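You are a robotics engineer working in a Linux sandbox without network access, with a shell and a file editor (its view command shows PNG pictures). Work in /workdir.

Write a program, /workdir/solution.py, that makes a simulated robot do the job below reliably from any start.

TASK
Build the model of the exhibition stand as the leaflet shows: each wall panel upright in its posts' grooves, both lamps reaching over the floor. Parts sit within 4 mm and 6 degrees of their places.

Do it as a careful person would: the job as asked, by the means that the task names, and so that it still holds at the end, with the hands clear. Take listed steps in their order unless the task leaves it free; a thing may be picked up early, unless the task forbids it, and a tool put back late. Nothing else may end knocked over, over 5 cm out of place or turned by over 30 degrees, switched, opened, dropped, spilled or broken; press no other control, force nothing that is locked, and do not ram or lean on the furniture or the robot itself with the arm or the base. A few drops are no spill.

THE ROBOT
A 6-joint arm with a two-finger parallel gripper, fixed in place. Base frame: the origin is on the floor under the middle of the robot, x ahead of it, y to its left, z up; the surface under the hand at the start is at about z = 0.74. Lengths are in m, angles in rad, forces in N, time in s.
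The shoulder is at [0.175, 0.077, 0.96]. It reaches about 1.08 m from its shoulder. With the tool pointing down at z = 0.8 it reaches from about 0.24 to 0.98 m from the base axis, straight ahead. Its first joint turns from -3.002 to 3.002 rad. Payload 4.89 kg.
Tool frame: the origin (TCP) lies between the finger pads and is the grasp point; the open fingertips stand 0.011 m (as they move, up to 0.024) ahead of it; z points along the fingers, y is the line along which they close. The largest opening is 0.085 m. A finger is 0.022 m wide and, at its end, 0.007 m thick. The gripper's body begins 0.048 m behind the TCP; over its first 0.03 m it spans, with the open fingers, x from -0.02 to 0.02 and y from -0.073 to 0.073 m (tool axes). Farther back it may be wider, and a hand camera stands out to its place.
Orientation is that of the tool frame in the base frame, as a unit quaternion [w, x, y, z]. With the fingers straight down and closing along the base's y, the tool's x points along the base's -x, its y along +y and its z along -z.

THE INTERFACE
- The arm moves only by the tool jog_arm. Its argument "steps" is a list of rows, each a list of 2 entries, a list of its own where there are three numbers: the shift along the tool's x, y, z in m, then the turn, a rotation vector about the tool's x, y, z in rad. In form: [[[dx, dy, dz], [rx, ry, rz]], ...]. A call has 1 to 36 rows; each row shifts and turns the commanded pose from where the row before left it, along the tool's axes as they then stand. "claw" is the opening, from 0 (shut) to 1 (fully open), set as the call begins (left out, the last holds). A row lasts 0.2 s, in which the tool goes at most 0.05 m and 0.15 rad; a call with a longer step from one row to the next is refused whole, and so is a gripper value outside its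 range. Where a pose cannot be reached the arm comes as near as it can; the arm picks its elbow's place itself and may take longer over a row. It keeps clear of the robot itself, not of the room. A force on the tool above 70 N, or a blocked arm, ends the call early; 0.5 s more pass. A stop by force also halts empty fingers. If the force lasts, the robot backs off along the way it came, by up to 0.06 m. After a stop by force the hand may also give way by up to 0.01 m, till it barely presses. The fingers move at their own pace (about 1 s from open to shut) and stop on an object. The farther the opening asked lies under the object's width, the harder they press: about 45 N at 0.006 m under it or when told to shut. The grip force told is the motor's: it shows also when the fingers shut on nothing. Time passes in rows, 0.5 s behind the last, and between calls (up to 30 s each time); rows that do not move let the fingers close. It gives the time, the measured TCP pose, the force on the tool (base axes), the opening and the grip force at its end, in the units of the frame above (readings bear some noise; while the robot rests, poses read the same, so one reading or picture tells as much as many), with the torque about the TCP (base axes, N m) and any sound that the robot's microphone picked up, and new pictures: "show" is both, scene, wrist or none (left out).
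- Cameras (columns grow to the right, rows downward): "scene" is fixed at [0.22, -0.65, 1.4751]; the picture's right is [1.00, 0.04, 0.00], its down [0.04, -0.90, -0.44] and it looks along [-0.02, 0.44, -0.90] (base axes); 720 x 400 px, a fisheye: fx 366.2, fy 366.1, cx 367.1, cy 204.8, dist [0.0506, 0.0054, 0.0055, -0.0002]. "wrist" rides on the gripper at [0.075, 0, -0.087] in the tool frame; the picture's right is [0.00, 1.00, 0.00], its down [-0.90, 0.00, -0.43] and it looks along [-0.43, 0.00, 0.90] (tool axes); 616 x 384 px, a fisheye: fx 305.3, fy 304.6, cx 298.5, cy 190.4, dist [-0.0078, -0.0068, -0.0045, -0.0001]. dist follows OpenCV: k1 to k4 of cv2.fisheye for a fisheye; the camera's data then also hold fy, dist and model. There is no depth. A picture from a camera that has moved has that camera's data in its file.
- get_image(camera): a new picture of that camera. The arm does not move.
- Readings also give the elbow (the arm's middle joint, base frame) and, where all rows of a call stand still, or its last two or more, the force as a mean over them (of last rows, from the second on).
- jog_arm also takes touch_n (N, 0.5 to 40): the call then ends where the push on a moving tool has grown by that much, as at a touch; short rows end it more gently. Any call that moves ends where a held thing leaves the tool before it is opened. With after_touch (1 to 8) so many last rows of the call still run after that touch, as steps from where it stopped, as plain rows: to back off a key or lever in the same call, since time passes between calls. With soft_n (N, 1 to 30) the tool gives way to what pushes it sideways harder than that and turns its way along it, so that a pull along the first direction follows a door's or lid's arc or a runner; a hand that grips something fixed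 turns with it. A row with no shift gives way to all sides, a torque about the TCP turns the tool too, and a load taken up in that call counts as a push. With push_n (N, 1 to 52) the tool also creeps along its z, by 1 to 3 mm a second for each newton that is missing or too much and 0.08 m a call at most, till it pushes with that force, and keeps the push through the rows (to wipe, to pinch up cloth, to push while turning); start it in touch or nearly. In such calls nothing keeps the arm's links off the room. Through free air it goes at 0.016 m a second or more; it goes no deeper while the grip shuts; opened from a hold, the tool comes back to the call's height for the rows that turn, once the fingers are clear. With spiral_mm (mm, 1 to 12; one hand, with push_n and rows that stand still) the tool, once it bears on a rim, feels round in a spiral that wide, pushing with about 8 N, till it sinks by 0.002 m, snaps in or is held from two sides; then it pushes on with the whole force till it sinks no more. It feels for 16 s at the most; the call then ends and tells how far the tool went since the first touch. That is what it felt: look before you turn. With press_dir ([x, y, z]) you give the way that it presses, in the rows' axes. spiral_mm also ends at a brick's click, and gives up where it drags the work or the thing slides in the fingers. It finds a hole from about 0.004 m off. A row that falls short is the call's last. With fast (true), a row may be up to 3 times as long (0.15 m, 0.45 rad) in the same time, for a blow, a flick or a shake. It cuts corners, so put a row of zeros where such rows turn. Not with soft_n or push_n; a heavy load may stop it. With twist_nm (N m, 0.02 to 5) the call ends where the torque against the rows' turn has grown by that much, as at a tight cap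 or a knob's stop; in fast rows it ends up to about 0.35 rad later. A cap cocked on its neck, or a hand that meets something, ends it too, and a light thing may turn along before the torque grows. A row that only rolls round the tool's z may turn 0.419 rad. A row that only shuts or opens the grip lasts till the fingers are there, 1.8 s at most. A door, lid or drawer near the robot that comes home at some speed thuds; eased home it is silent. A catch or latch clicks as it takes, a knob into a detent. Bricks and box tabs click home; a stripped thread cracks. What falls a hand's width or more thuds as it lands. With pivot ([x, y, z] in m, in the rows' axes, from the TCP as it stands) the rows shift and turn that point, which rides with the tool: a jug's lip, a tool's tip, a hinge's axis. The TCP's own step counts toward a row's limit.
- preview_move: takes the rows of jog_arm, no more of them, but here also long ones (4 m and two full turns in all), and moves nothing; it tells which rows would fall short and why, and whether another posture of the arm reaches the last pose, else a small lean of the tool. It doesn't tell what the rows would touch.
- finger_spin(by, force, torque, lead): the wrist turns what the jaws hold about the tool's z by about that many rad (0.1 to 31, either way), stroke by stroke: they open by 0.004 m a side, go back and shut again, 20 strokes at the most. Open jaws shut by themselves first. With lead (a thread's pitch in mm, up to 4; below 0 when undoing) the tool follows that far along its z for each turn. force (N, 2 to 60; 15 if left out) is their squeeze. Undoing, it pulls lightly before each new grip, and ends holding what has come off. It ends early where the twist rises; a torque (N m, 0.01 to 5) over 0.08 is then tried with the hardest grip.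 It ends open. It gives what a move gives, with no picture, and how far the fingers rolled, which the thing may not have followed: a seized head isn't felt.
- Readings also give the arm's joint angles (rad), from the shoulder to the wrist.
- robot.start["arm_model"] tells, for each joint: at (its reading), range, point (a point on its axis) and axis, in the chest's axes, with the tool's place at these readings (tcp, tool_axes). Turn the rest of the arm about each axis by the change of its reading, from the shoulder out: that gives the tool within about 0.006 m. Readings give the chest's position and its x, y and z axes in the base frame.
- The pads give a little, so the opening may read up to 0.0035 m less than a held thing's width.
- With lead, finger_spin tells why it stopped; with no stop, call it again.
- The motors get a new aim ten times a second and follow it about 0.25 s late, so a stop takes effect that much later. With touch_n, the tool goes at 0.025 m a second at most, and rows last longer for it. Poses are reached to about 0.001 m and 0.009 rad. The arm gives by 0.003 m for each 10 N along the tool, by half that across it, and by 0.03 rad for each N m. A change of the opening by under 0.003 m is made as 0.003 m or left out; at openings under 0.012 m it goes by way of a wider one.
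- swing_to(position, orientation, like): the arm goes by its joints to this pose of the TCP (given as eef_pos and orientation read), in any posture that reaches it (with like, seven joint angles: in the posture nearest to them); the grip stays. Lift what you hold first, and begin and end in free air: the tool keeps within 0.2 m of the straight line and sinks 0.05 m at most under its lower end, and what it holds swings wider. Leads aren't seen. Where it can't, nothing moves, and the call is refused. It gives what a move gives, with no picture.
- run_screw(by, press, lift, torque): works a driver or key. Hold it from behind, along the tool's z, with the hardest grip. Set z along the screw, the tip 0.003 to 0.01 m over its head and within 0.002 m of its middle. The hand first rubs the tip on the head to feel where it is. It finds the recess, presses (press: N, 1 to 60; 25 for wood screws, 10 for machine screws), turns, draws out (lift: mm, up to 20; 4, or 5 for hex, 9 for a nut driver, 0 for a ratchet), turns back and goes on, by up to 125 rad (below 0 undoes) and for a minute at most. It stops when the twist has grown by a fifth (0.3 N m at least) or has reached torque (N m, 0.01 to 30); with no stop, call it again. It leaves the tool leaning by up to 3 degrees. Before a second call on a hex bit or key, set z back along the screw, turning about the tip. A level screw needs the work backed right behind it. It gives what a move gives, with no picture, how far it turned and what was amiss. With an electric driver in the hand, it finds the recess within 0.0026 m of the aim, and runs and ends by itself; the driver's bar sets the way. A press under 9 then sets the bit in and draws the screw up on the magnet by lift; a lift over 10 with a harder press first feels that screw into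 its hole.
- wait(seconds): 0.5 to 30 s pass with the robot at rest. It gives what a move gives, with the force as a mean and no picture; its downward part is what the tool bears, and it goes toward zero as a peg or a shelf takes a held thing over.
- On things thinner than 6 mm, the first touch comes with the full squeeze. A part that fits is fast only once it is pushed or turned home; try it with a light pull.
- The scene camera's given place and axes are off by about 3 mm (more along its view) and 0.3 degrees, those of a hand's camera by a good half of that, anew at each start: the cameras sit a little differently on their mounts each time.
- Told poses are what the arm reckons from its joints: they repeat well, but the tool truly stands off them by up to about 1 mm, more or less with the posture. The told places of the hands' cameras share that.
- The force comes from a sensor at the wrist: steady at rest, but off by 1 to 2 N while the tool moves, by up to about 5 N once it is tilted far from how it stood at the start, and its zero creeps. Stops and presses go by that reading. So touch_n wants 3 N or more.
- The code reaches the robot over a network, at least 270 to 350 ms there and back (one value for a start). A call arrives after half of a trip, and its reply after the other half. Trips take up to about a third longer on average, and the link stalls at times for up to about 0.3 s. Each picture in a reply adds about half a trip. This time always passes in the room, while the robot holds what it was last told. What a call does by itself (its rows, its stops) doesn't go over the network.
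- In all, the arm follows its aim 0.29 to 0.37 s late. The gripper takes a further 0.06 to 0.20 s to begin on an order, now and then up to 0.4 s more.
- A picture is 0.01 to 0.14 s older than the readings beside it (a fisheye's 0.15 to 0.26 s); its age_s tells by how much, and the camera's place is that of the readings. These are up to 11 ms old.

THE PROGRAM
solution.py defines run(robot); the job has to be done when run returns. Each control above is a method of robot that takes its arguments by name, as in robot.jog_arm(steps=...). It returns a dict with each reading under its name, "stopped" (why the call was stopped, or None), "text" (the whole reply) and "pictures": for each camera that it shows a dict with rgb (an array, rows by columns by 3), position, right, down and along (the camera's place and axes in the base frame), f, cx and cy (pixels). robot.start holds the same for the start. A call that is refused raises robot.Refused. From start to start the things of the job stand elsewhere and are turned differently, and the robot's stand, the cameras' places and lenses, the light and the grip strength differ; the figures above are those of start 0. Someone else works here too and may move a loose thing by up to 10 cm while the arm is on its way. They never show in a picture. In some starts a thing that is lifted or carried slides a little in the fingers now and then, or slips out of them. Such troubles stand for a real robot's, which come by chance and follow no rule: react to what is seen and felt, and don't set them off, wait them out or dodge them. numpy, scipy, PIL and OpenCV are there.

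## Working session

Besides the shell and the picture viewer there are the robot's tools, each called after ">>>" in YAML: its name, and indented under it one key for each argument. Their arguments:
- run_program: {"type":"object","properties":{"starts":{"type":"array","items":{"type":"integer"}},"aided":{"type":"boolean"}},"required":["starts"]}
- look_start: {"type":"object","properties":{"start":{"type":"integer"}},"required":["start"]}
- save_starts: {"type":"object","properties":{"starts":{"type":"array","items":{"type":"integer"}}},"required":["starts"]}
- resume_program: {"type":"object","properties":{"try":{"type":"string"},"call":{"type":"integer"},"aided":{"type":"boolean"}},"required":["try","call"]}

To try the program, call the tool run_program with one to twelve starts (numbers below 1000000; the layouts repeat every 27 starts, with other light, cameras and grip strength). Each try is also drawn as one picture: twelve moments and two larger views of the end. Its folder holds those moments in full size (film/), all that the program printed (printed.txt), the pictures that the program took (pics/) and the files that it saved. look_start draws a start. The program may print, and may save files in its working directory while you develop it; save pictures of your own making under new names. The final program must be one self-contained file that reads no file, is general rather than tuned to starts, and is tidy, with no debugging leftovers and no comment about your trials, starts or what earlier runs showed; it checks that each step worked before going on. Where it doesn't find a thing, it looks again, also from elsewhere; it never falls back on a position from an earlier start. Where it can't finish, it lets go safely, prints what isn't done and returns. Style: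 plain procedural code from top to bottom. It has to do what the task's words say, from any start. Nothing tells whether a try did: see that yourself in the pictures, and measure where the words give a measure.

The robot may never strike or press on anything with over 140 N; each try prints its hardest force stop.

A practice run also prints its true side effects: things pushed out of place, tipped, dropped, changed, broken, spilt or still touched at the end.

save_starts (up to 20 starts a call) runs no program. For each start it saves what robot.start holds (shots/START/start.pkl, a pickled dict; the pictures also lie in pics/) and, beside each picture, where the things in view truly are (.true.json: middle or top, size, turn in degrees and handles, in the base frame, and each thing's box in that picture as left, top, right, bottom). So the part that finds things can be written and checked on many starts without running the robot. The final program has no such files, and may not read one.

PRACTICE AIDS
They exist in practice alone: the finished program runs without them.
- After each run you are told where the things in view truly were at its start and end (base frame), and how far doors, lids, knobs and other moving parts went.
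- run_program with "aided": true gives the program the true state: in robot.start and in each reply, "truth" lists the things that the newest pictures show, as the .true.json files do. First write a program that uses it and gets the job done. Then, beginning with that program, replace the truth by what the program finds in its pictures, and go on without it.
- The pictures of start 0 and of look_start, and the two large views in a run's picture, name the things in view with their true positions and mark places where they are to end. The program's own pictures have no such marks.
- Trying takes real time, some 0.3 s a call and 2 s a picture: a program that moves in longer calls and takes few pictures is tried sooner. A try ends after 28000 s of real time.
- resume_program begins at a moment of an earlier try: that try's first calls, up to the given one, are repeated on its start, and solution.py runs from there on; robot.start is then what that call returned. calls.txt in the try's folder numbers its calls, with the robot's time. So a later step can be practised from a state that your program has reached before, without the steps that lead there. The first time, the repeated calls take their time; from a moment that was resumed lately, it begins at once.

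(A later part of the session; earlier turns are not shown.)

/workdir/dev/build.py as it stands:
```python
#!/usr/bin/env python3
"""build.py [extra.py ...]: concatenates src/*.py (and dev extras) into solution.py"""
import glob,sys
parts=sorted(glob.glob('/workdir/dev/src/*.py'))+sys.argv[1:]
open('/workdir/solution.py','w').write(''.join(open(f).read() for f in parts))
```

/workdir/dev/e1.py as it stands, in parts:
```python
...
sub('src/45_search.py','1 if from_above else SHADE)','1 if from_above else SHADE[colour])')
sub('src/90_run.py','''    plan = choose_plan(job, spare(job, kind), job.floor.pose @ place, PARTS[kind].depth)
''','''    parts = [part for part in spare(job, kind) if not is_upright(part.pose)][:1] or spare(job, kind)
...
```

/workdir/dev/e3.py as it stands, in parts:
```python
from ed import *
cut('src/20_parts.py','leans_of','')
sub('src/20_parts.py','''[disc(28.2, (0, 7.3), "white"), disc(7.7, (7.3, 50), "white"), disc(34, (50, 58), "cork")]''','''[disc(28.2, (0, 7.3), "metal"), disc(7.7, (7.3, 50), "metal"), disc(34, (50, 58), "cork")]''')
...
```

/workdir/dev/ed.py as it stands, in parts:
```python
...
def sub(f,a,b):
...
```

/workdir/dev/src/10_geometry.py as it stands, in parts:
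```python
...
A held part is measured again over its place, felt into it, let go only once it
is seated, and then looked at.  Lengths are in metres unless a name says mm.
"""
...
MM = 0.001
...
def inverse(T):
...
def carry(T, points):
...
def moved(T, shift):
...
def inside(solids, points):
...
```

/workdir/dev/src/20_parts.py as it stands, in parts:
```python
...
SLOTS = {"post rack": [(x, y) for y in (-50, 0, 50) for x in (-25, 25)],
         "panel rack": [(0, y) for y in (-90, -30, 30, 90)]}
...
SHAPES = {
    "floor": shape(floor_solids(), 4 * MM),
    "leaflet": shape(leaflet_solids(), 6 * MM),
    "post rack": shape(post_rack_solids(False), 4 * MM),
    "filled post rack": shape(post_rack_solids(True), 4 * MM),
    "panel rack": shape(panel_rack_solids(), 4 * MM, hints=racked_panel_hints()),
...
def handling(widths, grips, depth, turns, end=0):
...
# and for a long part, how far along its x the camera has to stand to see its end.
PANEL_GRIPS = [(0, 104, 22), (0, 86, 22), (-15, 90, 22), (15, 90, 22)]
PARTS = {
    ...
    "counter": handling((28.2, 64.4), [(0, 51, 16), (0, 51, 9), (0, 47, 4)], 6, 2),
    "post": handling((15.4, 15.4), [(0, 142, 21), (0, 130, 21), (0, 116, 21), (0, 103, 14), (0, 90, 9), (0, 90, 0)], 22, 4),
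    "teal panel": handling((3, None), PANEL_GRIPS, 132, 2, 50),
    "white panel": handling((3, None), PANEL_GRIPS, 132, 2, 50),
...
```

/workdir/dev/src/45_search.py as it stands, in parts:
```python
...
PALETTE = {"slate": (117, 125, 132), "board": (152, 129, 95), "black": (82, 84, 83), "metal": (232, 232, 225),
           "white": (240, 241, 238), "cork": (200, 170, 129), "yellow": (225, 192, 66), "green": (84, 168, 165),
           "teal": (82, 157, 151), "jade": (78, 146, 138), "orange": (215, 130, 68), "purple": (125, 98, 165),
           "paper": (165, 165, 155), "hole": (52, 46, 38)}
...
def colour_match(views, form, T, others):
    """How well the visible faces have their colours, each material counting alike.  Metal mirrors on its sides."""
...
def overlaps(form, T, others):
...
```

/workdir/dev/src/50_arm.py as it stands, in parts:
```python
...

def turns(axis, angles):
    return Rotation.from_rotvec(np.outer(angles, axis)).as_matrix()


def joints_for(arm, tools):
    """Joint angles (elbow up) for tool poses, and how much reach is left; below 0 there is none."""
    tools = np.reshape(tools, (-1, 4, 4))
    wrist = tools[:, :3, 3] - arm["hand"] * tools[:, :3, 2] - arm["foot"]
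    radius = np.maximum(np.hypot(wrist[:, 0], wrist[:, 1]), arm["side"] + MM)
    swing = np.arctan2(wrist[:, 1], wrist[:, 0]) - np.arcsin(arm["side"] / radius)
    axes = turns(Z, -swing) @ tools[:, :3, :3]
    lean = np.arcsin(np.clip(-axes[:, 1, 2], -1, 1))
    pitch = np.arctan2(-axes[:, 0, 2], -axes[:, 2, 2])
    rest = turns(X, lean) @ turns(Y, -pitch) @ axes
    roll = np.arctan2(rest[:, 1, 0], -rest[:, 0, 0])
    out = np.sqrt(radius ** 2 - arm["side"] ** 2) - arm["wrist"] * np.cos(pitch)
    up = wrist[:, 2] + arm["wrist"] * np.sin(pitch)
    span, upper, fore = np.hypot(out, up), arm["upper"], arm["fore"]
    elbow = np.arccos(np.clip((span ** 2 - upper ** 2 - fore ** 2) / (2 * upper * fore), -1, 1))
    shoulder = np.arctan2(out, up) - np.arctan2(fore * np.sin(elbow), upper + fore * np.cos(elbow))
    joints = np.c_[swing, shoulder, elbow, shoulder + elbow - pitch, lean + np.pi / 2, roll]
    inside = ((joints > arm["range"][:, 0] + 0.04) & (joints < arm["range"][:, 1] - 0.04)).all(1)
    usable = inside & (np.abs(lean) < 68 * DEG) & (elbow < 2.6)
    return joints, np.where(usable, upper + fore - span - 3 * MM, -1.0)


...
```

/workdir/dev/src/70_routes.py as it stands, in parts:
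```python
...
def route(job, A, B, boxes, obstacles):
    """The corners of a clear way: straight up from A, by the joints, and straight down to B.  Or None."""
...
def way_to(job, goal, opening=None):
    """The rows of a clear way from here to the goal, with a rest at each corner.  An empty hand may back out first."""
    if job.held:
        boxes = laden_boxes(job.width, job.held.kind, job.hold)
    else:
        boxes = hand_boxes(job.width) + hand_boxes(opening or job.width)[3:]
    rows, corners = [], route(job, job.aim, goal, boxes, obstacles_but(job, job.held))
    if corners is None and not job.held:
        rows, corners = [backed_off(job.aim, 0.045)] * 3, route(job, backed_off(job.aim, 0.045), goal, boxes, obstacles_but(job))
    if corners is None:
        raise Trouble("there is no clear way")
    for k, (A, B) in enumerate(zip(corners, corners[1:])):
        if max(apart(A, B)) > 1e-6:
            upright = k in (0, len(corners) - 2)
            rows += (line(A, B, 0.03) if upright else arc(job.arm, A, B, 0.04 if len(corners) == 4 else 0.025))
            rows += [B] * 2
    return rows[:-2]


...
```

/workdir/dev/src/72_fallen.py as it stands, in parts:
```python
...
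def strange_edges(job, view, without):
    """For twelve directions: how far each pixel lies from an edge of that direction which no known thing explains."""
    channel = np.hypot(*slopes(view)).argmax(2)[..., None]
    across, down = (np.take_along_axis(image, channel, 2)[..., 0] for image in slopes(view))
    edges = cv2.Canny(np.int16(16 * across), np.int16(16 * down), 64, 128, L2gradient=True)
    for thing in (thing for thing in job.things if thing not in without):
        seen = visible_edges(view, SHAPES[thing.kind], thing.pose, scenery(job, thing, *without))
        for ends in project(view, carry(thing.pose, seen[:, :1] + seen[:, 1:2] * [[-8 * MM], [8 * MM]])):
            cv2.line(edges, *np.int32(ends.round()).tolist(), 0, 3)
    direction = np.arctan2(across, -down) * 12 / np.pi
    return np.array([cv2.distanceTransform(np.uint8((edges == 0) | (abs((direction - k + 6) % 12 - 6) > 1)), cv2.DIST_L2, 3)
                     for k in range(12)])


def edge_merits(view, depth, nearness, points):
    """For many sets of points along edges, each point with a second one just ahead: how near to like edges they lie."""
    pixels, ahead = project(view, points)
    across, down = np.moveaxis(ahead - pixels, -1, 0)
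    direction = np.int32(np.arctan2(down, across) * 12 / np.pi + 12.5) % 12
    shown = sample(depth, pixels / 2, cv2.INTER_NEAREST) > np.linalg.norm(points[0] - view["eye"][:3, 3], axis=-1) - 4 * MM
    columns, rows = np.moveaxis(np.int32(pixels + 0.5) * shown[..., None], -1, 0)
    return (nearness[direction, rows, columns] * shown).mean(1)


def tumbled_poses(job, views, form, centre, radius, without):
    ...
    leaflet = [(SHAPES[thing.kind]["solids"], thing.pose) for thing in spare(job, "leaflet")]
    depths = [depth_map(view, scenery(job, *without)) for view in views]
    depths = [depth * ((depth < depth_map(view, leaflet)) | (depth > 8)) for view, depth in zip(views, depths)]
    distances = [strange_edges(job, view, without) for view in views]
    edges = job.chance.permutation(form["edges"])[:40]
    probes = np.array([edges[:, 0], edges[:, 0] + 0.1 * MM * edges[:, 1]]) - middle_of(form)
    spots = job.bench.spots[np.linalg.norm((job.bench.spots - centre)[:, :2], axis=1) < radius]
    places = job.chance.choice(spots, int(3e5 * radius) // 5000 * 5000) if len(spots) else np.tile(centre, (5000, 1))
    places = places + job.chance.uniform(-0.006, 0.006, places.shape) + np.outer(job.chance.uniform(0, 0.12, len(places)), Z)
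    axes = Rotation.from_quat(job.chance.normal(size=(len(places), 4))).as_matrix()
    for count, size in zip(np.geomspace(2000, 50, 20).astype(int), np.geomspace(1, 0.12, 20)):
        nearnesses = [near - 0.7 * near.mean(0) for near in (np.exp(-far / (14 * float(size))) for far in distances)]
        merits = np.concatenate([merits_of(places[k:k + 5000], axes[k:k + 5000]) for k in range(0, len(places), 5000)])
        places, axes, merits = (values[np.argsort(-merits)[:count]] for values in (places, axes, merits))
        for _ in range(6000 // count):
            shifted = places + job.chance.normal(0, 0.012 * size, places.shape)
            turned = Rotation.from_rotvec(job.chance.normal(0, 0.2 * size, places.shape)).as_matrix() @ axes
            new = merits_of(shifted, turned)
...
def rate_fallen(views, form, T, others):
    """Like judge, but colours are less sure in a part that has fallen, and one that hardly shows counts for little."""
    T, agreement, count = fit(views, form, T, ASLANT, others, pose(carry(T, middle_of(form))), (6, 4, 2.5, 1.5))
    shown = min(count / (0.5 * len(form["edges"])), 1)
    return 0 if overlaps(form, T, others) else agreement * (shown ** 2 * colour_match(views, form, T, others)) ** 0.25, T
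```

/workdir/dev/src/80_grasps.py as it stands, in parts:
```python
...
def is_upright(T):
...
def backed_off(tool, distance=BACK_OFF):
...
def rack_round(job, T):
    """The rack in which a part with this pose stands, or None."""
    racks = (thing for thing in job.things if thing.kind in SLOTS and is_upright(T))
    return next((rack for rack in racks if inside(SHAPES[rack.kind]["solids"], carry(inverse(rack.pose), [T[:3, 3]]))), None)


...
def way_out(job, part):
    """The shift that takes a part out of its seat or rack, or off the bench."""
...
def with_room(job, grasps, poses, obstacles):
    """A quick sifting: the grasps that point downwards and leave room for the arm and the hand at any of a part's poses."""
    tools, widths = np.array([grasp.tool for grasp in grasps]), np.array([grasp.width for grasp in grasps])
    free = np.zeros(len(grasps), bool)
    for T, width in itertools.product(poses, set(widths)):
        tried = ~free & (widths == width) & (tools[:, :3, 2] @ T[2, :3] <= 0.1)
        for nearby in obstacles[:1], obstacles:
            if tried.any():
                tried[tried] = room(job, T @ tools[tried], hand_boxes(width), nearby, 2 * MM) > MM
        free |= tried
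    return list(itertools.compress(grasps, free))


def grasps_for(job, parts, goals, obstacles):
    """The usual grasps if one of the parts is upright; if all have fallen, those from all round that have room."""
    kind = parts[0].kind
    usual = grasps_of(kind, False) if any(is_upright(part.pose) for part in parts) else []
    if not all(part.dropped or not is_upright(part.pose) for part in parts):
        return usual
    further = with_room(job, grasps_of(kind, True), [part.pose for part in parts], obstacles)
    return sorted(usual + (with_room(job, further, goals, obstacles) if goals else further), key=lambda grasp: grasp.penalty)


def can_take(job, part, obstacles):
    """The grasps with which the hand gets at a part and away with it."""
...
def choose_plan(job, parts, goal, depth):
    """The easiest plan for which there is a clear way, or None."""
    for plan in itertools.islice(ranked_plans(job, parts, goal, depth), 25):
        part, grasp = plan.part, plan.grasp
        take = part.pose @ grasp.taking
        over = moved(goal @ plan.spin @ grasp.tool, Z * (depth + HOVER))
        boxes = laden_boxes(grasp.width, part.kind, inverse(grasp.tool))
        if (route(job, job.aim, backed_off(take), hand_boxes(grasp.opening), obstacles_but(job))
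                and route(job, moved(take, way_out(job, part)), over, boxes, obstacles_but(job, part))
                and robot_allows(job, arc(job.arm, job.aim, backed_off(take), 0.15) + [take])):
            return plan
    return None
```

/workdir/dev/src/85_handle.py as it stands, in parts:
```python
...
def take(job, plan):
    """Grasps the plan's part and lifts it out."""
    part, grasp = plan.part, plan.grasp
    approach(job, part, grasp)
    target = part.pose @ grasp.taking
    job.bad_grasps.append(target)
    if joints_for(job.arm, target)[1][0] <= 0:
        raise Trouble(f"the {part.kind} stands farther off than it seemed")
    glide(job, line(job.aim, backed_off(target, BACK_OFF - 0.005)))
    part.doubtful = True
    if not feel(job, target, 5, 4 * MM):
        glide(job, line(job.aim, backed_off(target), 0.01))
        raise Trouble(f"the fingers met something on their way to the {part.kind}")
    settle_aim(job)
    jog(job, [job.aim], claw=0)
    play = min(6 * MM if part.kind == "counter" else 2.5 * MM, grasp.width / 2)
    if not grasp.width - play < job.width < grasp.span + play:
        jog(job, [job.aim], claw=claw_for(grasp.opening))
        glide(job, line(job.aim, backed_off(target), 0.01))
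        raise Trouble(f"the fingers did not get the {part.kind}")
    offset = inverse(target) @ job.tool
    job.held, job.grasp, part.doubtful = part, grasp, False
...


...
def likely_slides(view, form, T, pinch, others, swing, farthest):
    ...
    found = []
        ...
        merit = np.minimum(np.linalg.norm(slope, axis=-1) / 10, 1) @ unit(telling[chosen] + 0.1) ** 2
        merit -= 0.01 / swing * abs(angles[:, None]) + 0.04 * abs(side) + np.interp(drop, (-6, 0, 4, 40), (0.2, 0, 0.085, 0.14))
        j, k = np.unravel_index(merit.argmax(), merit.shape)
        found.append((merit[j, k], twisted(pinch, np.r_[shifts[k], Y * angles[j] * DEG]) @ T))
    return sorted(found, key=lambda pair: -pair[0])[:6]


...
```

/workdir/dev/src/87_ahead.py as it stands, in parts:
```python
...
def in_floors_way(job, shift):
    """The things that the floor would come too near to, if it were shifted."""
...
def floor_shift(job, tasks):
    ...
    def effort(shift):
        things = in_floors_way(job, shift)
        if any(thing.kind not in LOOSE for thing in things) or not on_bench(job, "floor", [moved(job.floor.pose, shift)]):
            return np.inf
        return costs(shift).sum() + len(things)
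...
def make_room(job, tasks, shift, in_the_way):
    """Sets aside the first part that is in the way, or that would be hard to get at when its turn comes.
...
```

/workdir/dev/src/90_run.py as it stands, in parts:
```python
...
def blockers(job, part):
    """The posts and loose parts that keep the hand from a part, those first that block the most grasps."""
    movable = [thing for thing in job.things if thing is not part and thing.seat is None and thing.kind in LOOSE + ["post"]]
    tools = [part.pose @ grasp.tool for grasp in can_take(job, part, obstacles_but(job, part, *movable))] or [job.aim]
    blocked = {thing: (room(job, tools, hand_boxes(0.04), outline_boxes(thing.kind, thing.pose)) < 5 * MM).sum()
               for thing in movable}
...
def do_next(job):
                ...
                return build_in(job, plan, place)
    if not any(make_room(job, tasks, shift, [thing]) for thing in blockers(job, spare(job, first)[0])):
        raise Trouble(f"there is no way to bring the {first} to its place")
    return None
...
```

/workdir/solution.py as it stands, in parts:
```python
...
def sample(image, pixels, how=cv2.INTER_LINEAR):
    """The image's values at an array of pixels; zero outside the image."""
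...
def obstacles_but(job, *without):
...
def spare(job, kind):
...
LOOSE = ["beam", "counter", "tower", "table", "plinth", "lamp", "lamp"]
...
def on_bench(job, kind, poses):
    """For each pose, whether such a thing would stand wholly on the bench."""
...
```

```bash
cd /workdir/dev; cat src/40_fit.py src/45_search.py src/47_calibrate.py
```

```text
# ---------------------------------------------------------------- fitting shapes to edges

def slopes(view):
    """The picture's colour gradients along its columns and rows."""
    if "slopes" not in view:
        smooth = cv2.GaussianBlur(view["rgb"].astype(np.float32), (0, 0), 0.55)
        view["slopes"] = [cv2.Sobel(smooth, -1, dx, 1 - dx, scale=1 / 8) for dx in (1, 0)]
    return view["slopes"]


def in_picture(view, pixels, border=6):
    size = np.array(view["rgb"].shape[1::-1])
    off_axis = np.linalg.norm((pixels - view["centre"]) / view["focal"], axis=-1)
    return ((pixels > border) & (pixels < size - 1 - border)).all(-1) & (off_axis < 0.98)


def first_hits(view, directions, others):
    """Distances along rays from the camera to the fingers or to other things, given as (solids, pose)."""
    nearest = np.full(len(directions), np.inf)
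    for solids, T in [(finger_solids(view["opening"]), view["tool"]), *others]:
        eye = carry(inverse(T), view["eye"][:3, 3])
        nearest = np.minimum(nearest, distances_to(solids, eye, directions @ T[:3, :3]))
    return nearest


def visible_edges(view, form, T, others):
    """The rows of the shape's edges that this view should show."""
    edges = form["edges"]
    sight = carry(inverse(T), view["eye"][:3, 3]) - edges[:, 0]
    facing = np.einsum("nk,njk->nj", unit(sight), edges[:, 2:]) > 0
    rounded = (edges[:, 2] * edges[:, 3]).sum(1) > 0.8
    across = np.abs((unit(sight) * edges[:, 1]).sum(1)) < 0.985
    edges = edges[np.where(rounded, facing[:, 0] ^ facing[:, 1], facing.any(1)) & across]
    edges = edges[in_picture(view, project(view, carry(T, edges[:, 0])))]
    sight = carry(T, edges[:, 0]) - view["eye"][:3, 3]
    hits = first_hits(view, unit(sight), [(form["solids"], T), *others])
    return edges[hits > np.linalg.norm(sight, axis=1)]


def edge_offsets(view, edges, T, reach):
    """For edge points: their places, how many pixels a shift moves them across the edge,
    how many pixels off the picture's edge lies, and how strong that is."""
    points, tangents = carry(T, edges[:, 0]), edges[:, 1] @ T[:3, :3].T
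    outward = unit(np.cross(points - view["eye"][:3, 3], tangents))
    pixels, ahead, aside = project(view, np.array([points, points + 1e-5 * tangents, points + 1e-5 * outward]))
    normals = unit(ahead - pixels)[:, ::-1] * (1, -1)
    leverage = outward * (((aside - pixels) * normals).sum(1) / 1e-5)[:, None]
    steps = np.arange(-reach - 0.5, reach + 0.6, 0.5)
    probes = pixels[:, None] + steps[:, None] * normals[:, None]
    slope = sum(sample(image, probes, cv2.INTER_CUBIC) * normals[:, None, k, None]
                for k, image in enumerate(slopes(view)))
    strength = np.linalg.norm(slope, axis=2)
    before, here, after = strength[:, :-2], strength[:, 1:-1], strength[:, 2:]
    merit = np.where((here >= before) & (here > after), np.sqrt(here), 0) * np.exp(-(steps[1:-1] / reach) ** 2)
    best = np.arange(len(edges)), merit.argmax(1)
    bend = np.minimum(before[best] - 2 * here[best] + after[best], -1e-6)
    offsets = steps[1:-1][best[1]] + np.clip(0.25 * (before[best] - after[best]) / bend, -0.25, 0.25)
    return points, leverage, offsets, np.where(merit[best] > 0, here[best], 0)


def twist_rows(points, leverage, frame):
    """How the offsets change with a small shift and turn in this frame."""
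    return np.c_[leverage @ frame[:3, :3], np.cross(points - frame[:3, 3], leverage) @ frame[:3, :3]]


def twisted(frame, twist):
    return frame @ pose(twist[:3]) @ turn(twist[3:]) @ inverse(frame)


def robust_step(rows, offsets, strength, spread, so_far, reach):
    """A least squares step that heeds the prior spread and disregards stray edges."""
    trust = np.clip((strength - 2) / 6, 0, 1) / 0.6 ** 2
    step = np.zeros(len(spread))
    for scale in np.geomspace(reach / 2, max(reach / 6, 0.35), 6):
        weights = trust / (1 + ((offsets - rows @ step) / scale) ** 2) ** 1.5
        normal = rows.T @ (rows * weights[:, None]) + np.diag(spread ** -2.0)
        step = np.linalg.solve(normal, rows.T @ (weights * offsets) - so_far / spread ** 2)
    return step, np.linalg.inv(normal)


def fit(views, form, T, spread, others=(), frame=None, reaches=(4, 2.5, 1.5)):
    """Moves a shape onto its edges in the views.  The spread tells how far it may shift (mm) and turn
    (degrees) in the frame.  Gives the pose, the share of its edges that agree, and their number."""
    frame = pose(T[:3, 3]) if frame is None else frame
    spread = np.multiply(spread, [MM] * 3 + [DEG] * 3) + 1e-6
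    twist, first = np.zeros(6), T
    for reach in reaches:
        found = [edge_offsets(view, visible_edges(view, form, T, others), T, reach) for view in views]
        points, leverage, offsets, strength = map(np.concatenate, zip(*found))
        rows = twist_rows(points, leverage, moved(frame, frame[:3, :3] @ twist[:3]))
        step, _ = robust_step(rows, offsets, strength, spread, twist, reach)
        twist += step
        T = twisted(frame, twist) @ first
    agree = (np.abs(offsets - rows @ step) < 0.7) & (strength > 4)
    return T, agree.sum() / (len(agree) + 5), agree.sum()


# ---------------------------------------------------------------- searching by colour

# How each material looks from above, and how much darker it is on a side.  The counter's top shades its sides.
PALETTE = {"slate": (117, 125, 132), "board": (152, 129, 95), "black": (82, 84, 83), "metal": (232, 232, 225),
           "white": (240, 241, 238), "cork": (200, 170, 129), "yellow": (225, 192, 66), "green": (84, 168, 165),
           "teal": (82, 157, 151), "jade": (78, 146, 138), "orange": (215, 130, 68), "purple": (125, 98, 165),
           "paper": (165, 165, 155), "hole": (52, 46, 38)}
SHADE = {**dict.fromkeys(PALETTE, (0.6, 0.565, 0.49)), "green": (0.545, 0.435, 0.36)}
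BENCH = (193, 179, 144)
GOOD = 0.5
UPRIGHT = (8, 8, 1, 0.1, 0.1, 20)


def tones(rgb):
    """Brightness and two hues, as logarithms."""
    red, green, blue = np.moveaxis(np.log(np.asarray(rgb, np.float32) + 15), -1, 0)
    return np.stack([(red + green + blue) / 3, red - green, blue - green], axis=-1)


def bench_gain(rgb):
    """The gains that give the bench, which is the largest bright area, its usual colour.
    A colour that is cut off at full brightness goes by blue."""
    pixels = rgb.reshape(-1, 3).astype(float)
    low, high = np.percentile(pixels.sum(1), (75, 95))
    colour = np.median(pixels[(pixels.sum(1) >= low) & (pixels.sum(1) <= high)] + 1e-6, axis=0)
    return np.where(colour > 250, (BENCH / colour).min(), BENCH / colour)


def slate_gain(views, floor):
    """The gains that give the floor's top its usual colour."""
    points = carry(floor, SHAPES["floor"]["faces"][SHAPES["floor"]["colours"] == "slate", 0])
    shown = [(view["rgb"], project(view, points)[in_picture(view, project(view, points))]) for view in views]
    return PALETTE["slate"] / np.median(np.vstack([sample(rgb, pixels) for rgb, pixels in shown if len(pixels)]), axis=0)


def likeness(view, colour, from_above):
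    """A picture of how well each pixel matches a material, from 0 to 1.  A strong hue may show stronger still."""
    if "tones" not in view:
        view["tones"] = tones(cv2.GaussianBlur(view["rgb"], (0, 0), 0.6) * view["gain"])
    if (colour, from_above) not in view:
        wanted = tones(np.minimum(np.multiply(PALETTE[colour], 1 if from_above else SHADE[colour]), 255 * view["gain"]))
        contrast, off = wanted - tones(BENCH), view["tones"] - wanted
        leeway = 0.04 + 0.2 * np.abs(contrast)
        leeway[0] = 0.2 if from_above and colour != "metal" else 0.33
        stronger = (off * contrast > 0) & (np.abs(contrast) > (9, 0.3, 0.3))
        view[colour, from_above] = np.exp(-0.5 * ((off / leeway / (1 + 3 * stronger)) ** 2).sum(-1)).astype(np.float32)
    return view[colour, from_above]


def colour_match(views, form, T, others):
    """How well the visible faces have their colours, each material counting alike.  Metal mirrors on its sides."""
    faces, colours = form["faces"][:400], form["colours"][:400]
    points, normals = carry(T, faces[:, 0]), faces[:, 1] @ T[:3, :3].T
    kinds = np.char.add(colours.astype(str), np.where(normals[:, 2] > 0.4, " top", " side"))
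    scores = {kind: [] for kind in kinds}
    for view in views:
        sight, pixels = points - view["eye"][:3, 3], project(view, points)
        shown = in_picture(view, pixels) & ((unit(sight) * normals).sum(1) < -0.25)
        shown &= first_hits(view, unit(sight), [(form["solids"], T), *others]) > np.linalg.norm(sight, axis=1)
        patch = {"rgb": sample(view["rgb"], pixels)[None], "gain": view["gain"]}
        patch["tones"] = tones(patch["rgb"] * view["gain"])
        for kind in set(kinds[shown]) - {"metal side"}:
            match = likeness(patch, kind.split()[0], kind.endswith("top"))[0]
            scores[kind] += match[shown & (kinds == kind)].tolist()
    weights = np.sqrt([len(values) for values in scores.values()])
    return weights @ [np.mean(values or 0) for values in scores.values()] / (weights.sum() + 1)


def depth_map(view, others):
    """Distances to the fingers and to known things, for every second pixel."""
    rows, columns = view["rgb"].shape[:2]
    pixels = np.stack(np.meshgrid(np.arange(0, columns, 2), np.arange(0, rows, 2)), axis=-1)
    depth = first_hits(view, rays(view, pixels).reshape(-1, 3), others).reshape(pixels.shape[:2])
    depth[~in_picture(view, pixels)] = 0
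    return cv2.erode(np.minimum(depth, 9).astype(np.float32), np.ones((2, 2)))


def colour_layer(views, depths, grid, colour, from_above):
    """How well the views agree that a material lies at each point of a grid."""
    total, count = 0, 0.6
    for view, depth in zip(views, depths):
        pixels = project(view, grid)
        distance = np.linalg.norm(grid - view["eye"][:3, 3], axis=-1)
        weight = (sample(depth, pixels / 2, cv2.INTER_NEAREST) > distance - 4 * MM) * np.minimum(0.45 / distance, 1.5)
        total, count = total + weight * sample(likeness(view, colour, from_above), pixels), count + weight
    return (total / count).astype(np.float32)


def square_grid(centre, cell, cells):
    ticks = np.arange(-cells, cells + 1) * cell
    return np.stack(np.meshgrid(centre[0] + ticks, centre[1] + ticks, centre[2]), axis=-1)[:, :, 0]


def stencils(solids, rest, cell, cells):
    """Solids from straight above: for each material and height, a filter that answers to its outline."""
    eye = carry(inverse(rest), Z * 100)
    directions = unit(carry(inverse(rest), square_grid((0, 0, 0), cell / 2, 2 * cells).reshape(-1, 3)) - eye)
    heights = np.array([100 - distances_to([body], eye, directions, 0) for body in solids])
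    colours = np.array([body["colour"] or "" for body in solids])[heights.argmax(0)]
    heights = heights.max(0)
    levels = np.round((heights.max() - heights) / max(heights.max() / 6, 4 * MM))
    covered = (heights > -1) & (colours != "")
    for colour, level in sorted(set(zip(colours[covered], levels[covered]))):
        mask = covered & (colours == colour) & (levels == level)
        whole, part = (cv2.pyrDown(m.reshape(4 * cells + 1, -1).astype(np.float32))
                       for m in (covered & (colours == colour) & (np.abs(levels - level) < 1.5), mask))
        outline = (whole - 0.85 * cv2.GaussianBlur(whole, (0, 0), 2.5)) * np.clip(
            cv2.GaussianBlur(part, (0, 0), 2.5) / (cv2.GaussianBlur(whole, (0, 0), 2.5) + 1e-4), 0, 1)
        yield colour, heights[mask].mean(), outline / (outline[outline > 0].sum() + 1) ** 0.6


def likely_poses(views, depths, form, rest, centre, radius, count):
    """Places and turns, within a square round the centre, where the shape's upper faces match the views."""
    corners = carry(rest, form["corners"])
    cell = np.clip(np.ptp(corners, axis=0)[:2].min() / 9, 2.5 * MM, 6 * MM)
    reach = np.linalg.norm(corners[:, :2], axis=1).max()
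    rim, inner = int(reach / cell) + 6, int(radius / cell)
    layers = [(colour_layer(views, depths, square_grid(centre + Z * height, cell, inner + rim), colour, top), stencil)
              for solids, top in form["hints"] for colour, height, stencil in stencils(solids, rest, cell, rim)]
    best, best_yaw = np.full((2, 2 * inner + 1, 2 * inner + 1), -9, np.float32)
    for yaw in np.linspace(0, 360, int(3 * reach / cell) + 8, endpoint=False):
        spin = cv2.getRotationMatrix2D((rim, rim), -yaw, 1)
        score = sum(cv2.matchTemplate(layer, cv2.warpAffine(stencil, spin, stencil.shape), cv2.TM_CCORR)
                    for layer, stencil in layers)
        best_yaw[score > best] = yaw * DEG
        best = np.maximum(best, score)
    rows, columns = np.nonzero((best == cv2.dilate(best, np.ones((7, 7)))) & (best > 0.25 * best.max()))
    order = np.argsort(-best[rows, columns])[:count]
    return [flat_pose(centre[0] + (x - inner) * cell, centre[1] + (y - inner) * cell, centre[2], best_yaw[y, x]) @ rest
            for y, x in zip(rows[order], columns[order])]


def overlaps(form, T, others):
    middles = [body["corners"].mean(0) for body in form["solids"]]
    return any(inside(solids, carry(inverse(U) @ T, middles)).any() for solids, U in others)


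def judge(views, form, T, spread, others):
    """Fits a shape and rates the outcome by its edges and colours.  Its room must not be taken already."""
    T, agreement, _ = fit(views, form, T, spread, others, pose(carry(T, middle_of(form))), (6, 4, 2.5, 1.5))
    return 0 if overlaps(form, T, others) else agreement * np.sqrt(colour_match(views, form, T, others)), T


def best_of(rated):
    return max(rated, key=lambda pair: pair[0], default=(0, None))


def search(views, form, rest, centre, radius, others, quarters):
    """The rating and the pose of the best match for a shape that rests on the level of the centre.
    Guesses are tried in their quarter turns till one is good; a weak best is fitted again from all round it."""
    def best_turned(T, shift=(0, 0, 0)):
        middle = carry(T, middle_of(form))
        return best_of(judge(views, form, moved(turned_about(middle, Z * k * np.pi / 2) @ T, shift), spread, others)
                       for k in quarters)

    spread = UPRIGHT if np.allclose(rest, np.eye(4)) else (8, 8, 4, 4, 4, 20)
    depths = [depth_map(view, others) for view in views]
    guesses = [T for T in likely_poses(views, depths, form, rest, centre, radius, 40) if not overlaps(form, T, others)]
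    guesses[2:] = sorted(guesses[2:], key=lambda T: -colour_match(views, form, T, others))
    best = best_of(map(best_turned, guesses[:2]))
    for guess in guesses[2:2 + 24 // len(quarters)]:
        if best[0] < GOOD:
            best = best_of([best, best_turned(guess)])
    step = np.clip(np.linalg.norm(form["high"] - form["low"]) / 25, 3 * MM, 10 * MM)
    for way in (X, -X, Y, -Y, X + Y, -X - Y, X - Y, Y - X):
        if 0 < best[0] < GOOD:
            best = best_of([best, best_turned(best[1], step * way)])
    return best


# ---------------------------------------------------------------- the camera's true place on the hand

def calibrate(views, floor):
    """Fits the floor, the camera's mount and a small error of each tool pose to views of the floor.
    Sets the views' eyes right, and gives the floor's pose and the mount's correction."""
    spread = np.r_[[10 * MM] * 2, 2 * MM, [0.001] * 2, 0.05, [2.5 * MM] * 2, 4 * MM, [0.006] * 3,
                   np.tile([0.6 * MM] * 3 + [0.0008] * 3, len(views))]
    twists = np.zeros((2 + len(views), 6))
    first, eyes = floor, [view["eye"] for view in views]
    for reach in (8, 5, 3, 2, 1.5, 1.5):
        found = []
        for k, view in enumerate(views):
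            edges = visible_edges(view, SHAPES["floor"], floor, [])
            points, leverage, offsets, strength = edge_offsets(view, edges, floor, reach)
            rows = np.zeros((len(edges), *twists.shape))
            rows[:, 0] = twist_rows(points, leverage, pose(floor[:3, 3]))
            rows[:, 1] = -twist_rows(points, leverage, view["eye"])
            rows[:, 2 + k] = -twist_rows(points, leverage, view["tool"])
            found.append((rows.reshape(-1, twists.size), offsets, strength))
        step, _ = robust_step(*map(np.concatenate, zip(*found)), spread, twists.ravel(), reach)
        twists += step.reshape(-1, 6)
        floor = twisted(pose(first[:3, 3]), twists[0]) @ first
        correction = twisted(np.eye(4), twists[1])
        for view, eye, twist in zip(views, eyes, twists[2:]):
            view["eye"] = twisted(view["tool"], twist) @ eye @ correction
    return floor, correction
```

```bash
cd /workdir/dev; cat > e_.py <<'E'
from ed import *
sub('src/20_parts.py','''    "post": handling((15.4, 15.4), [(0, 142, 21), (0, 130, 21), (0, 116, 21), (0, 103, 14), (0, 90, 9), (0, 90, 0)], 22, 4),
''','''    "post": handling((15.4, 15.4), POST_GRIPS, 22, 4),
''')
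sub('src/20_parts.py','''PANEL_GRIPS = [''','''POST_GRIPS = [(0, 142, 21), (0, 130, 21), (0, 116, 21), (0, 103, 14), (0, 90, 9), (0, 90, 0)]
PANEL_GRIPS = [''')
sub('src/45_search.py','''    return PALETTE["slate"] / np.median(np.vstack([sample(rgb, pixels) for rgb, pixels in shown if len(pixels)]), axis=0)
''','''    colours = np.vstack([sample(rgb, pixels) for rgb, pixels in shown if len(pixels)])
    return PALETTE["slate"] / np.median(colours, axis=0)
''')
sub('src/70_routes.py','''        rows, corners = [backed_off(job.aim, 0.045)] * 3, route(job, backed_off(job.aim, 0.045), goal, boxes, obstacles_but(job))
''','''        rows = [backed_off(job.aim, 0.045)] * 3
        corners = route(job, rows[0], goal, boxes, obstacles_but(job))
''')
f='src/72_fallen.py'
sub(f,'''    return np.array([cv2.distanceTransform(np.uint8((edges == 0) | (abs((direction - k + 6) % 12 - 6) > 1)), cv2.DIST_L2, 3)
                     for k in range(12)])
''','''    blanks = [np.uint8((edges == 0) | (abs((direction - k + 6) % 12 - 6) > 1)) for k in range(12)]
    return np.array([cv2.distanceTransform(blank, cv2.DIST_L2, 3) for blank in blanks])
''')
sub(f,'''    shown = sample(depth, pixels / 2, cv2.INTER_NEAREST) > np.linalg.norm(points[0] - view["eye"][:3, 3], axis=-1) - 4 * MM
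''','''    distance = np.linalg.norm(points[0] - view["eye"][:3, 3], axis=-1)
    shown = sample(depth, pixels / 2, cv2.INTER_NEAREST) > distance - 4 * MM
''')
sub(f,'''    places = places + job.chance.uniform(-0.006, 0.006, places.shape) + np.outer(job.chance.uniform(0, 0.12, len(places)), Z)
''','''    places = places + job.chance.uniform(-0.006, (0.006, 0.006, 0.126), places.shape)
''')
sub(f,'''    return 0 if overlaps(form, T, others) else agreement * (shown ** 2 * colour_match(views, form, T, others)) ** 0.25, T
''','''    rating = agreement * (shown ** 2 * colour_match(views, form, T, others)) ** 0.25
    return 0 if overlaps(form, T, others) else rating, T
''')
g='src/80_grasps.py'
sub(g,'''    racks = (thing for thing in job.things if thing.kind in SLOTS and is_upright(T))
    return next((rack for rack in racks if inside(SHAPES[rack.kind]["solids"], carry(inverse(rack.pose), [T[:3, 3]]))), None)
''','''    for rack in (thing for thing in job.things if thing.kind in SLOTS and is_upright(T)):
        if inside(SHAPES[rack.kind]["solids"], carry(inverse(rack.pose), [T[:3, 3]])):
            return rack
    return None
''')
sub(g,'''the grasps that point downwards and leave room for the arm and the hand at any of a part's poses.''','''the grasps that leave room for the arm and the hand at any of a part's poses.''')
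sub(g,'''    return sorted(usual + (with_room(job, further, goals, obstacles) if goals else further), key=lambda grasp: grasp.penalty)
''','''    if goals:
        further = with_room(job, further, goals, obstacles)
    return sorted(usual + further, key=lambda grasp: grasp.penalty)
''')
sub(g,'''        take = part.pose @ grasp.taking
''','''        target = part.pose @ grasp.taking
''')
sub(g,'''route(job, job.aim, backed_off(take), hand''','''route(job, job.aim, backed_off(target), hand''')
sub(g,'''moved(take, way_out(job, part))''','''moved(target, way_out(job, part))''')
sub(g,'''backed_off(take), 0.15) + [take])''','''backed_off(target), 0.15) + [target])''')
sub('src/85_handle.py','''        merit -= 0.01 / swing * abs(angles[:, None]) + 0.04 * abs(side) + np.interp(drop, (-6, 0, 4, 40), (0.2, 0, 0.085, 0.14))
''','''        merit -= 0.01 / swing * abs(angles[:, None]) + 0.04 * abs(side)
        merit -= np.interp(drop, (-6, 0, 4, 40), (0.2, 0, 0.085, 0.14))
''')
sub('src/87_ahead.py','''        things = in_floors_way(job, shift)
        if any(thing.kind not in LOOSE for thing in things) or not on_bench(job, "floor", [moved(job.floor.pose, shift)]):
''','''        things, stays_on = in_floors_way(job, shift), on_bench(job, "floor", [moved(job.floor.pose, shift)])
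        if any(thing.kind not in LOOSE for thing in things) or not stays_on:
''')
sub('src/90_run.py','''    movable = [thing for thing in job.things if thing is not part and thing.seat is None and thing.kind in LOOSE + ["post"]]
    tools = [part.pose @ grasp.tool for grasp in can_take(job, part, obstacles_but(job, part, *movable))] or [job.aim]
''','''    movable = [thing for kind in dict.fromkeys(LOOSE + ["post"]) for thing in spare(job, kind) if thing is not part]
    tools = [part.pose @ grasp.tool for grasp in can_take(job, part, obstacles_but(job, part, *movable))] or [job.aim]
''')
sub('src/90_run.py','''    if not any(make_room(job, tasks, shift, [thing]) for thing in blockers(job, spare(job, first)[0])):
        raise''','''    part = spare(job, first)[0]
    if not any(make_room(job, tasks, shift, [thing]) for thing in blockers(job, part)):
        part.doubtful = part.dropped
        raise''')
s=open('src/50_arm.py').read().replace('def turns(','def rotations(').replace('turns(','rotations(').replace('    inside = ((joints','    in_range = ((joints').replace('usable = inside &','usable = in_range &'); open('src/50_arm.py','w').write(s)
sub('src/10_geometry.py','Lengths are in metres unless a name says mm.','Lengths are in metres unless mm are named.')
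E
python3 e_.py; grep -n "turns(" src/*.py; python3 build.py; python3 lint.py; grep -n "#" /workdir/solution.py | grep -v "# ------" | cut -c1-150; (OMP_NUM_THREADS=1 timeout 200 python3 mc3.py 12 | cut -c1-150 &) ; OMP_NUM_THREADS=1 timeout 200 python3 mc2.py 40 1 27 31 7 | cut -c1-170; cat t88.py | head -30
```

```text
2149 lines
unused ['run'] dups []
159:# Shapes are in mm, with the origin in the middle of the underside.
242:# The same with the stripes and sockets that tell which way up a fallen part lies.
257:# A part's widths across its y and its x, where the jaws can take it so; its grips, each as the x and z
258:# of the point to hold and how far the fingertips pass it; how deep it goes in; in how many turns it fits;
259:# and for a long part, how far along its x the camera has to stand to see its end.
297:# The leaflet's steps, with the parts' seats in the floor's frame.
445:# How each material looks from above, and how much darker it is on a side.  The counter's top shades its sides.
BAD 0 teal panel floor 54 r 0.66 [(1, 'counter'), (1, 'floor'), (8, 'tower')] False NO 1 s
OK  1 teal panel rack 35 r 0.83 [(1, 'purple panel'), (2, 'panel rack'), (6, 'orange panel')] True ASIDE:teal7.0 1 s
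OK  2 orange panel floor 10 r 0.83 [(1, 'tower'), (2, 'floor'), (20, 'post')] True ora3.9/-20 2 s
OK  3 teal panel rack 43 r 0.82 [(1, 'orange panel'), (3, 'panel rack'), (22, 'purple panel')] True ASIDE:teal5.6 1 s
BAD 4 white panel rack 90 r 0.72 [(2, 'panel rack'), (3, 'floor'), (23, 'post')] False NO 2 s
BAD 5 purple panel rack 90 r 0.91 [(3, 'panel rack'), (18, 'leaflet'), (26, 'floor')] False NO 1 s
OK  6 orange panel rack 24 r 0.84 [(2, 'teal panel'), (3, 'panel rack'), (50, 'beam')] True ASIDE:oran7.6 1 s
BAD 7 teal panel rack 28 r 0.84 [(2, 'purple panel'), (3, 'panel rack'), (50, 'beam')] False NO 0 s
BAD 8 purple panel rack 90 r 0.93 [(2, 'panel rack'), (17, 'floor'), (50, 'beam')] False NO 1 s
BAD 9 teal panel rack 7 r 0.94 [(1, 'purple panel'), (3, 'panel rack'), (36, 'floor')] True NO 9 s
OK  10 purple panel floor 0 r 0.69 [(1, 'table'), (3, 'floor'), (9, 'counter')] True 1 s
BAD 11 orange panel floor 35 r 0.77 [(0, 'white panel'), (2, 'floor'), (8, 'post')] False NO 0 s
OK  7 table bench up 0.1 r 0.64 [(1, 'counter'), (50, 'beam'), (50, 'floor')] ASIDE:tabl8.9 10 s
BAD 27 lamp floor up 0.0 r 0.82 [(1, 'floor'), (4, 'plinth'), (24, 'post')] NO 1 s
OK  31 table bench up -1.0 r 0.82 [(5, 'post rack'), (17, 'post'), (21, 'post')] ASIDE:post1.7 ASIDE:tabl11.6 ASIDE:tabl8.7 39 s
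"""offline survey against truth: t88.py K(0: as is, else exposure) k n runglob..."""
from dbg import *
import dbg,time
K=float(sys.argv[1]); runs=[r.split('/')[-1] for r in sorted(sum((glob.glob(f'/workdir/runs/{p}') for p in sys.argv[4:]),[]))][int(sys.argv[2])::int(sys.argv[3])]
last=[]
_b=dbg.best_in
def b(*a,**k):
    r=_b(*a,**k); last.append(r[0]); return r
dbg.best_in=b
for run in runs:
    try: job,V=survey_job(run)
    except Exception as e: print(run,'no survey'); continue
    t=time.time()
    tr={}
    for f in sorted(glob.glob(f'/workdir/runs/{run}/v/*.pkl'))[:16]:
        for u in pickle.load(open(f,'rb'))['truth'] or []:
            if u['name'] in KIND: tr.setdefault(KIND[u['name']],set()).add(tuple(u['centre']))
    job.gain=slate_gain(V,job.floor.pose)
    if K:
        k=K*job.gain.mean()
        for v in V: v['rgb']=np.clip(v['rgb']*k,0,255).astype(np.uint8)
        job.gain=slate_gain(V,job.floor.pose)
    for v in V: v['gain']=job.gain
    o=[]
    for kind in ["leaflet", "post rack", "panel rack"] + LOOSE:
        n=len(job.things); note(job,V,kind,.33); s=f'{kind[:5]} {last[-1]:.2f}'
        if len(job.things)==n: s+='!!'
        for th in job.things[n:]:
            true=[np.array(c) for c in tr.get(th.kind,[])]+[carry(u.pose,middle_of(SHAPES[u.kind])) for u in job.true if u.kind==th.kind and th.kind in('lamp','leaflet')]
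            if true and min(np.linalg.norm((carry(th.pose,middle_of(SHAPES[th.kind]))-c)[:2]) for c in true)>.006: s+='?'
```

```bash
cd /workdir/dev; python3 build.py; cp -r src src_bak_045; cp /workdir/solution.py final_045.py; tail -20 /workdir/solution.py
```

```text
        try:
            free_hand(job)
        except Trouble:
            if job.held:
                feel(job, moved(job.aim, Z * (job.level - job.aim[2, 3])), 4, 4 * MM)
                let_go(job)
    radius, bearing = bearing_of(job, (job.floor.pose if job.floor else job.aim)[:3, 3])
    glide(job, way_to(job, upright_tool(polar(job, max(radius - 0.17, 0.4), bearing, 1.15), bearing)))


def run(robot):
    job = begin(robot)
    for stage in (survey, build, withdraw):
        try:
            if stage is not build or job.bench:
                stage(job)
        except (Trouble, robot.Refused) as trouble:
            print(f"Trouble: {trouble}.")
    undone = [kind for kind, _ in open_tasks(job)] + [t.kind for t in job.things if t.doubtful and t.seat is not None]
    print("Not done: " + ", ".join(undone) + "." if undone else "The stand is built.")
```

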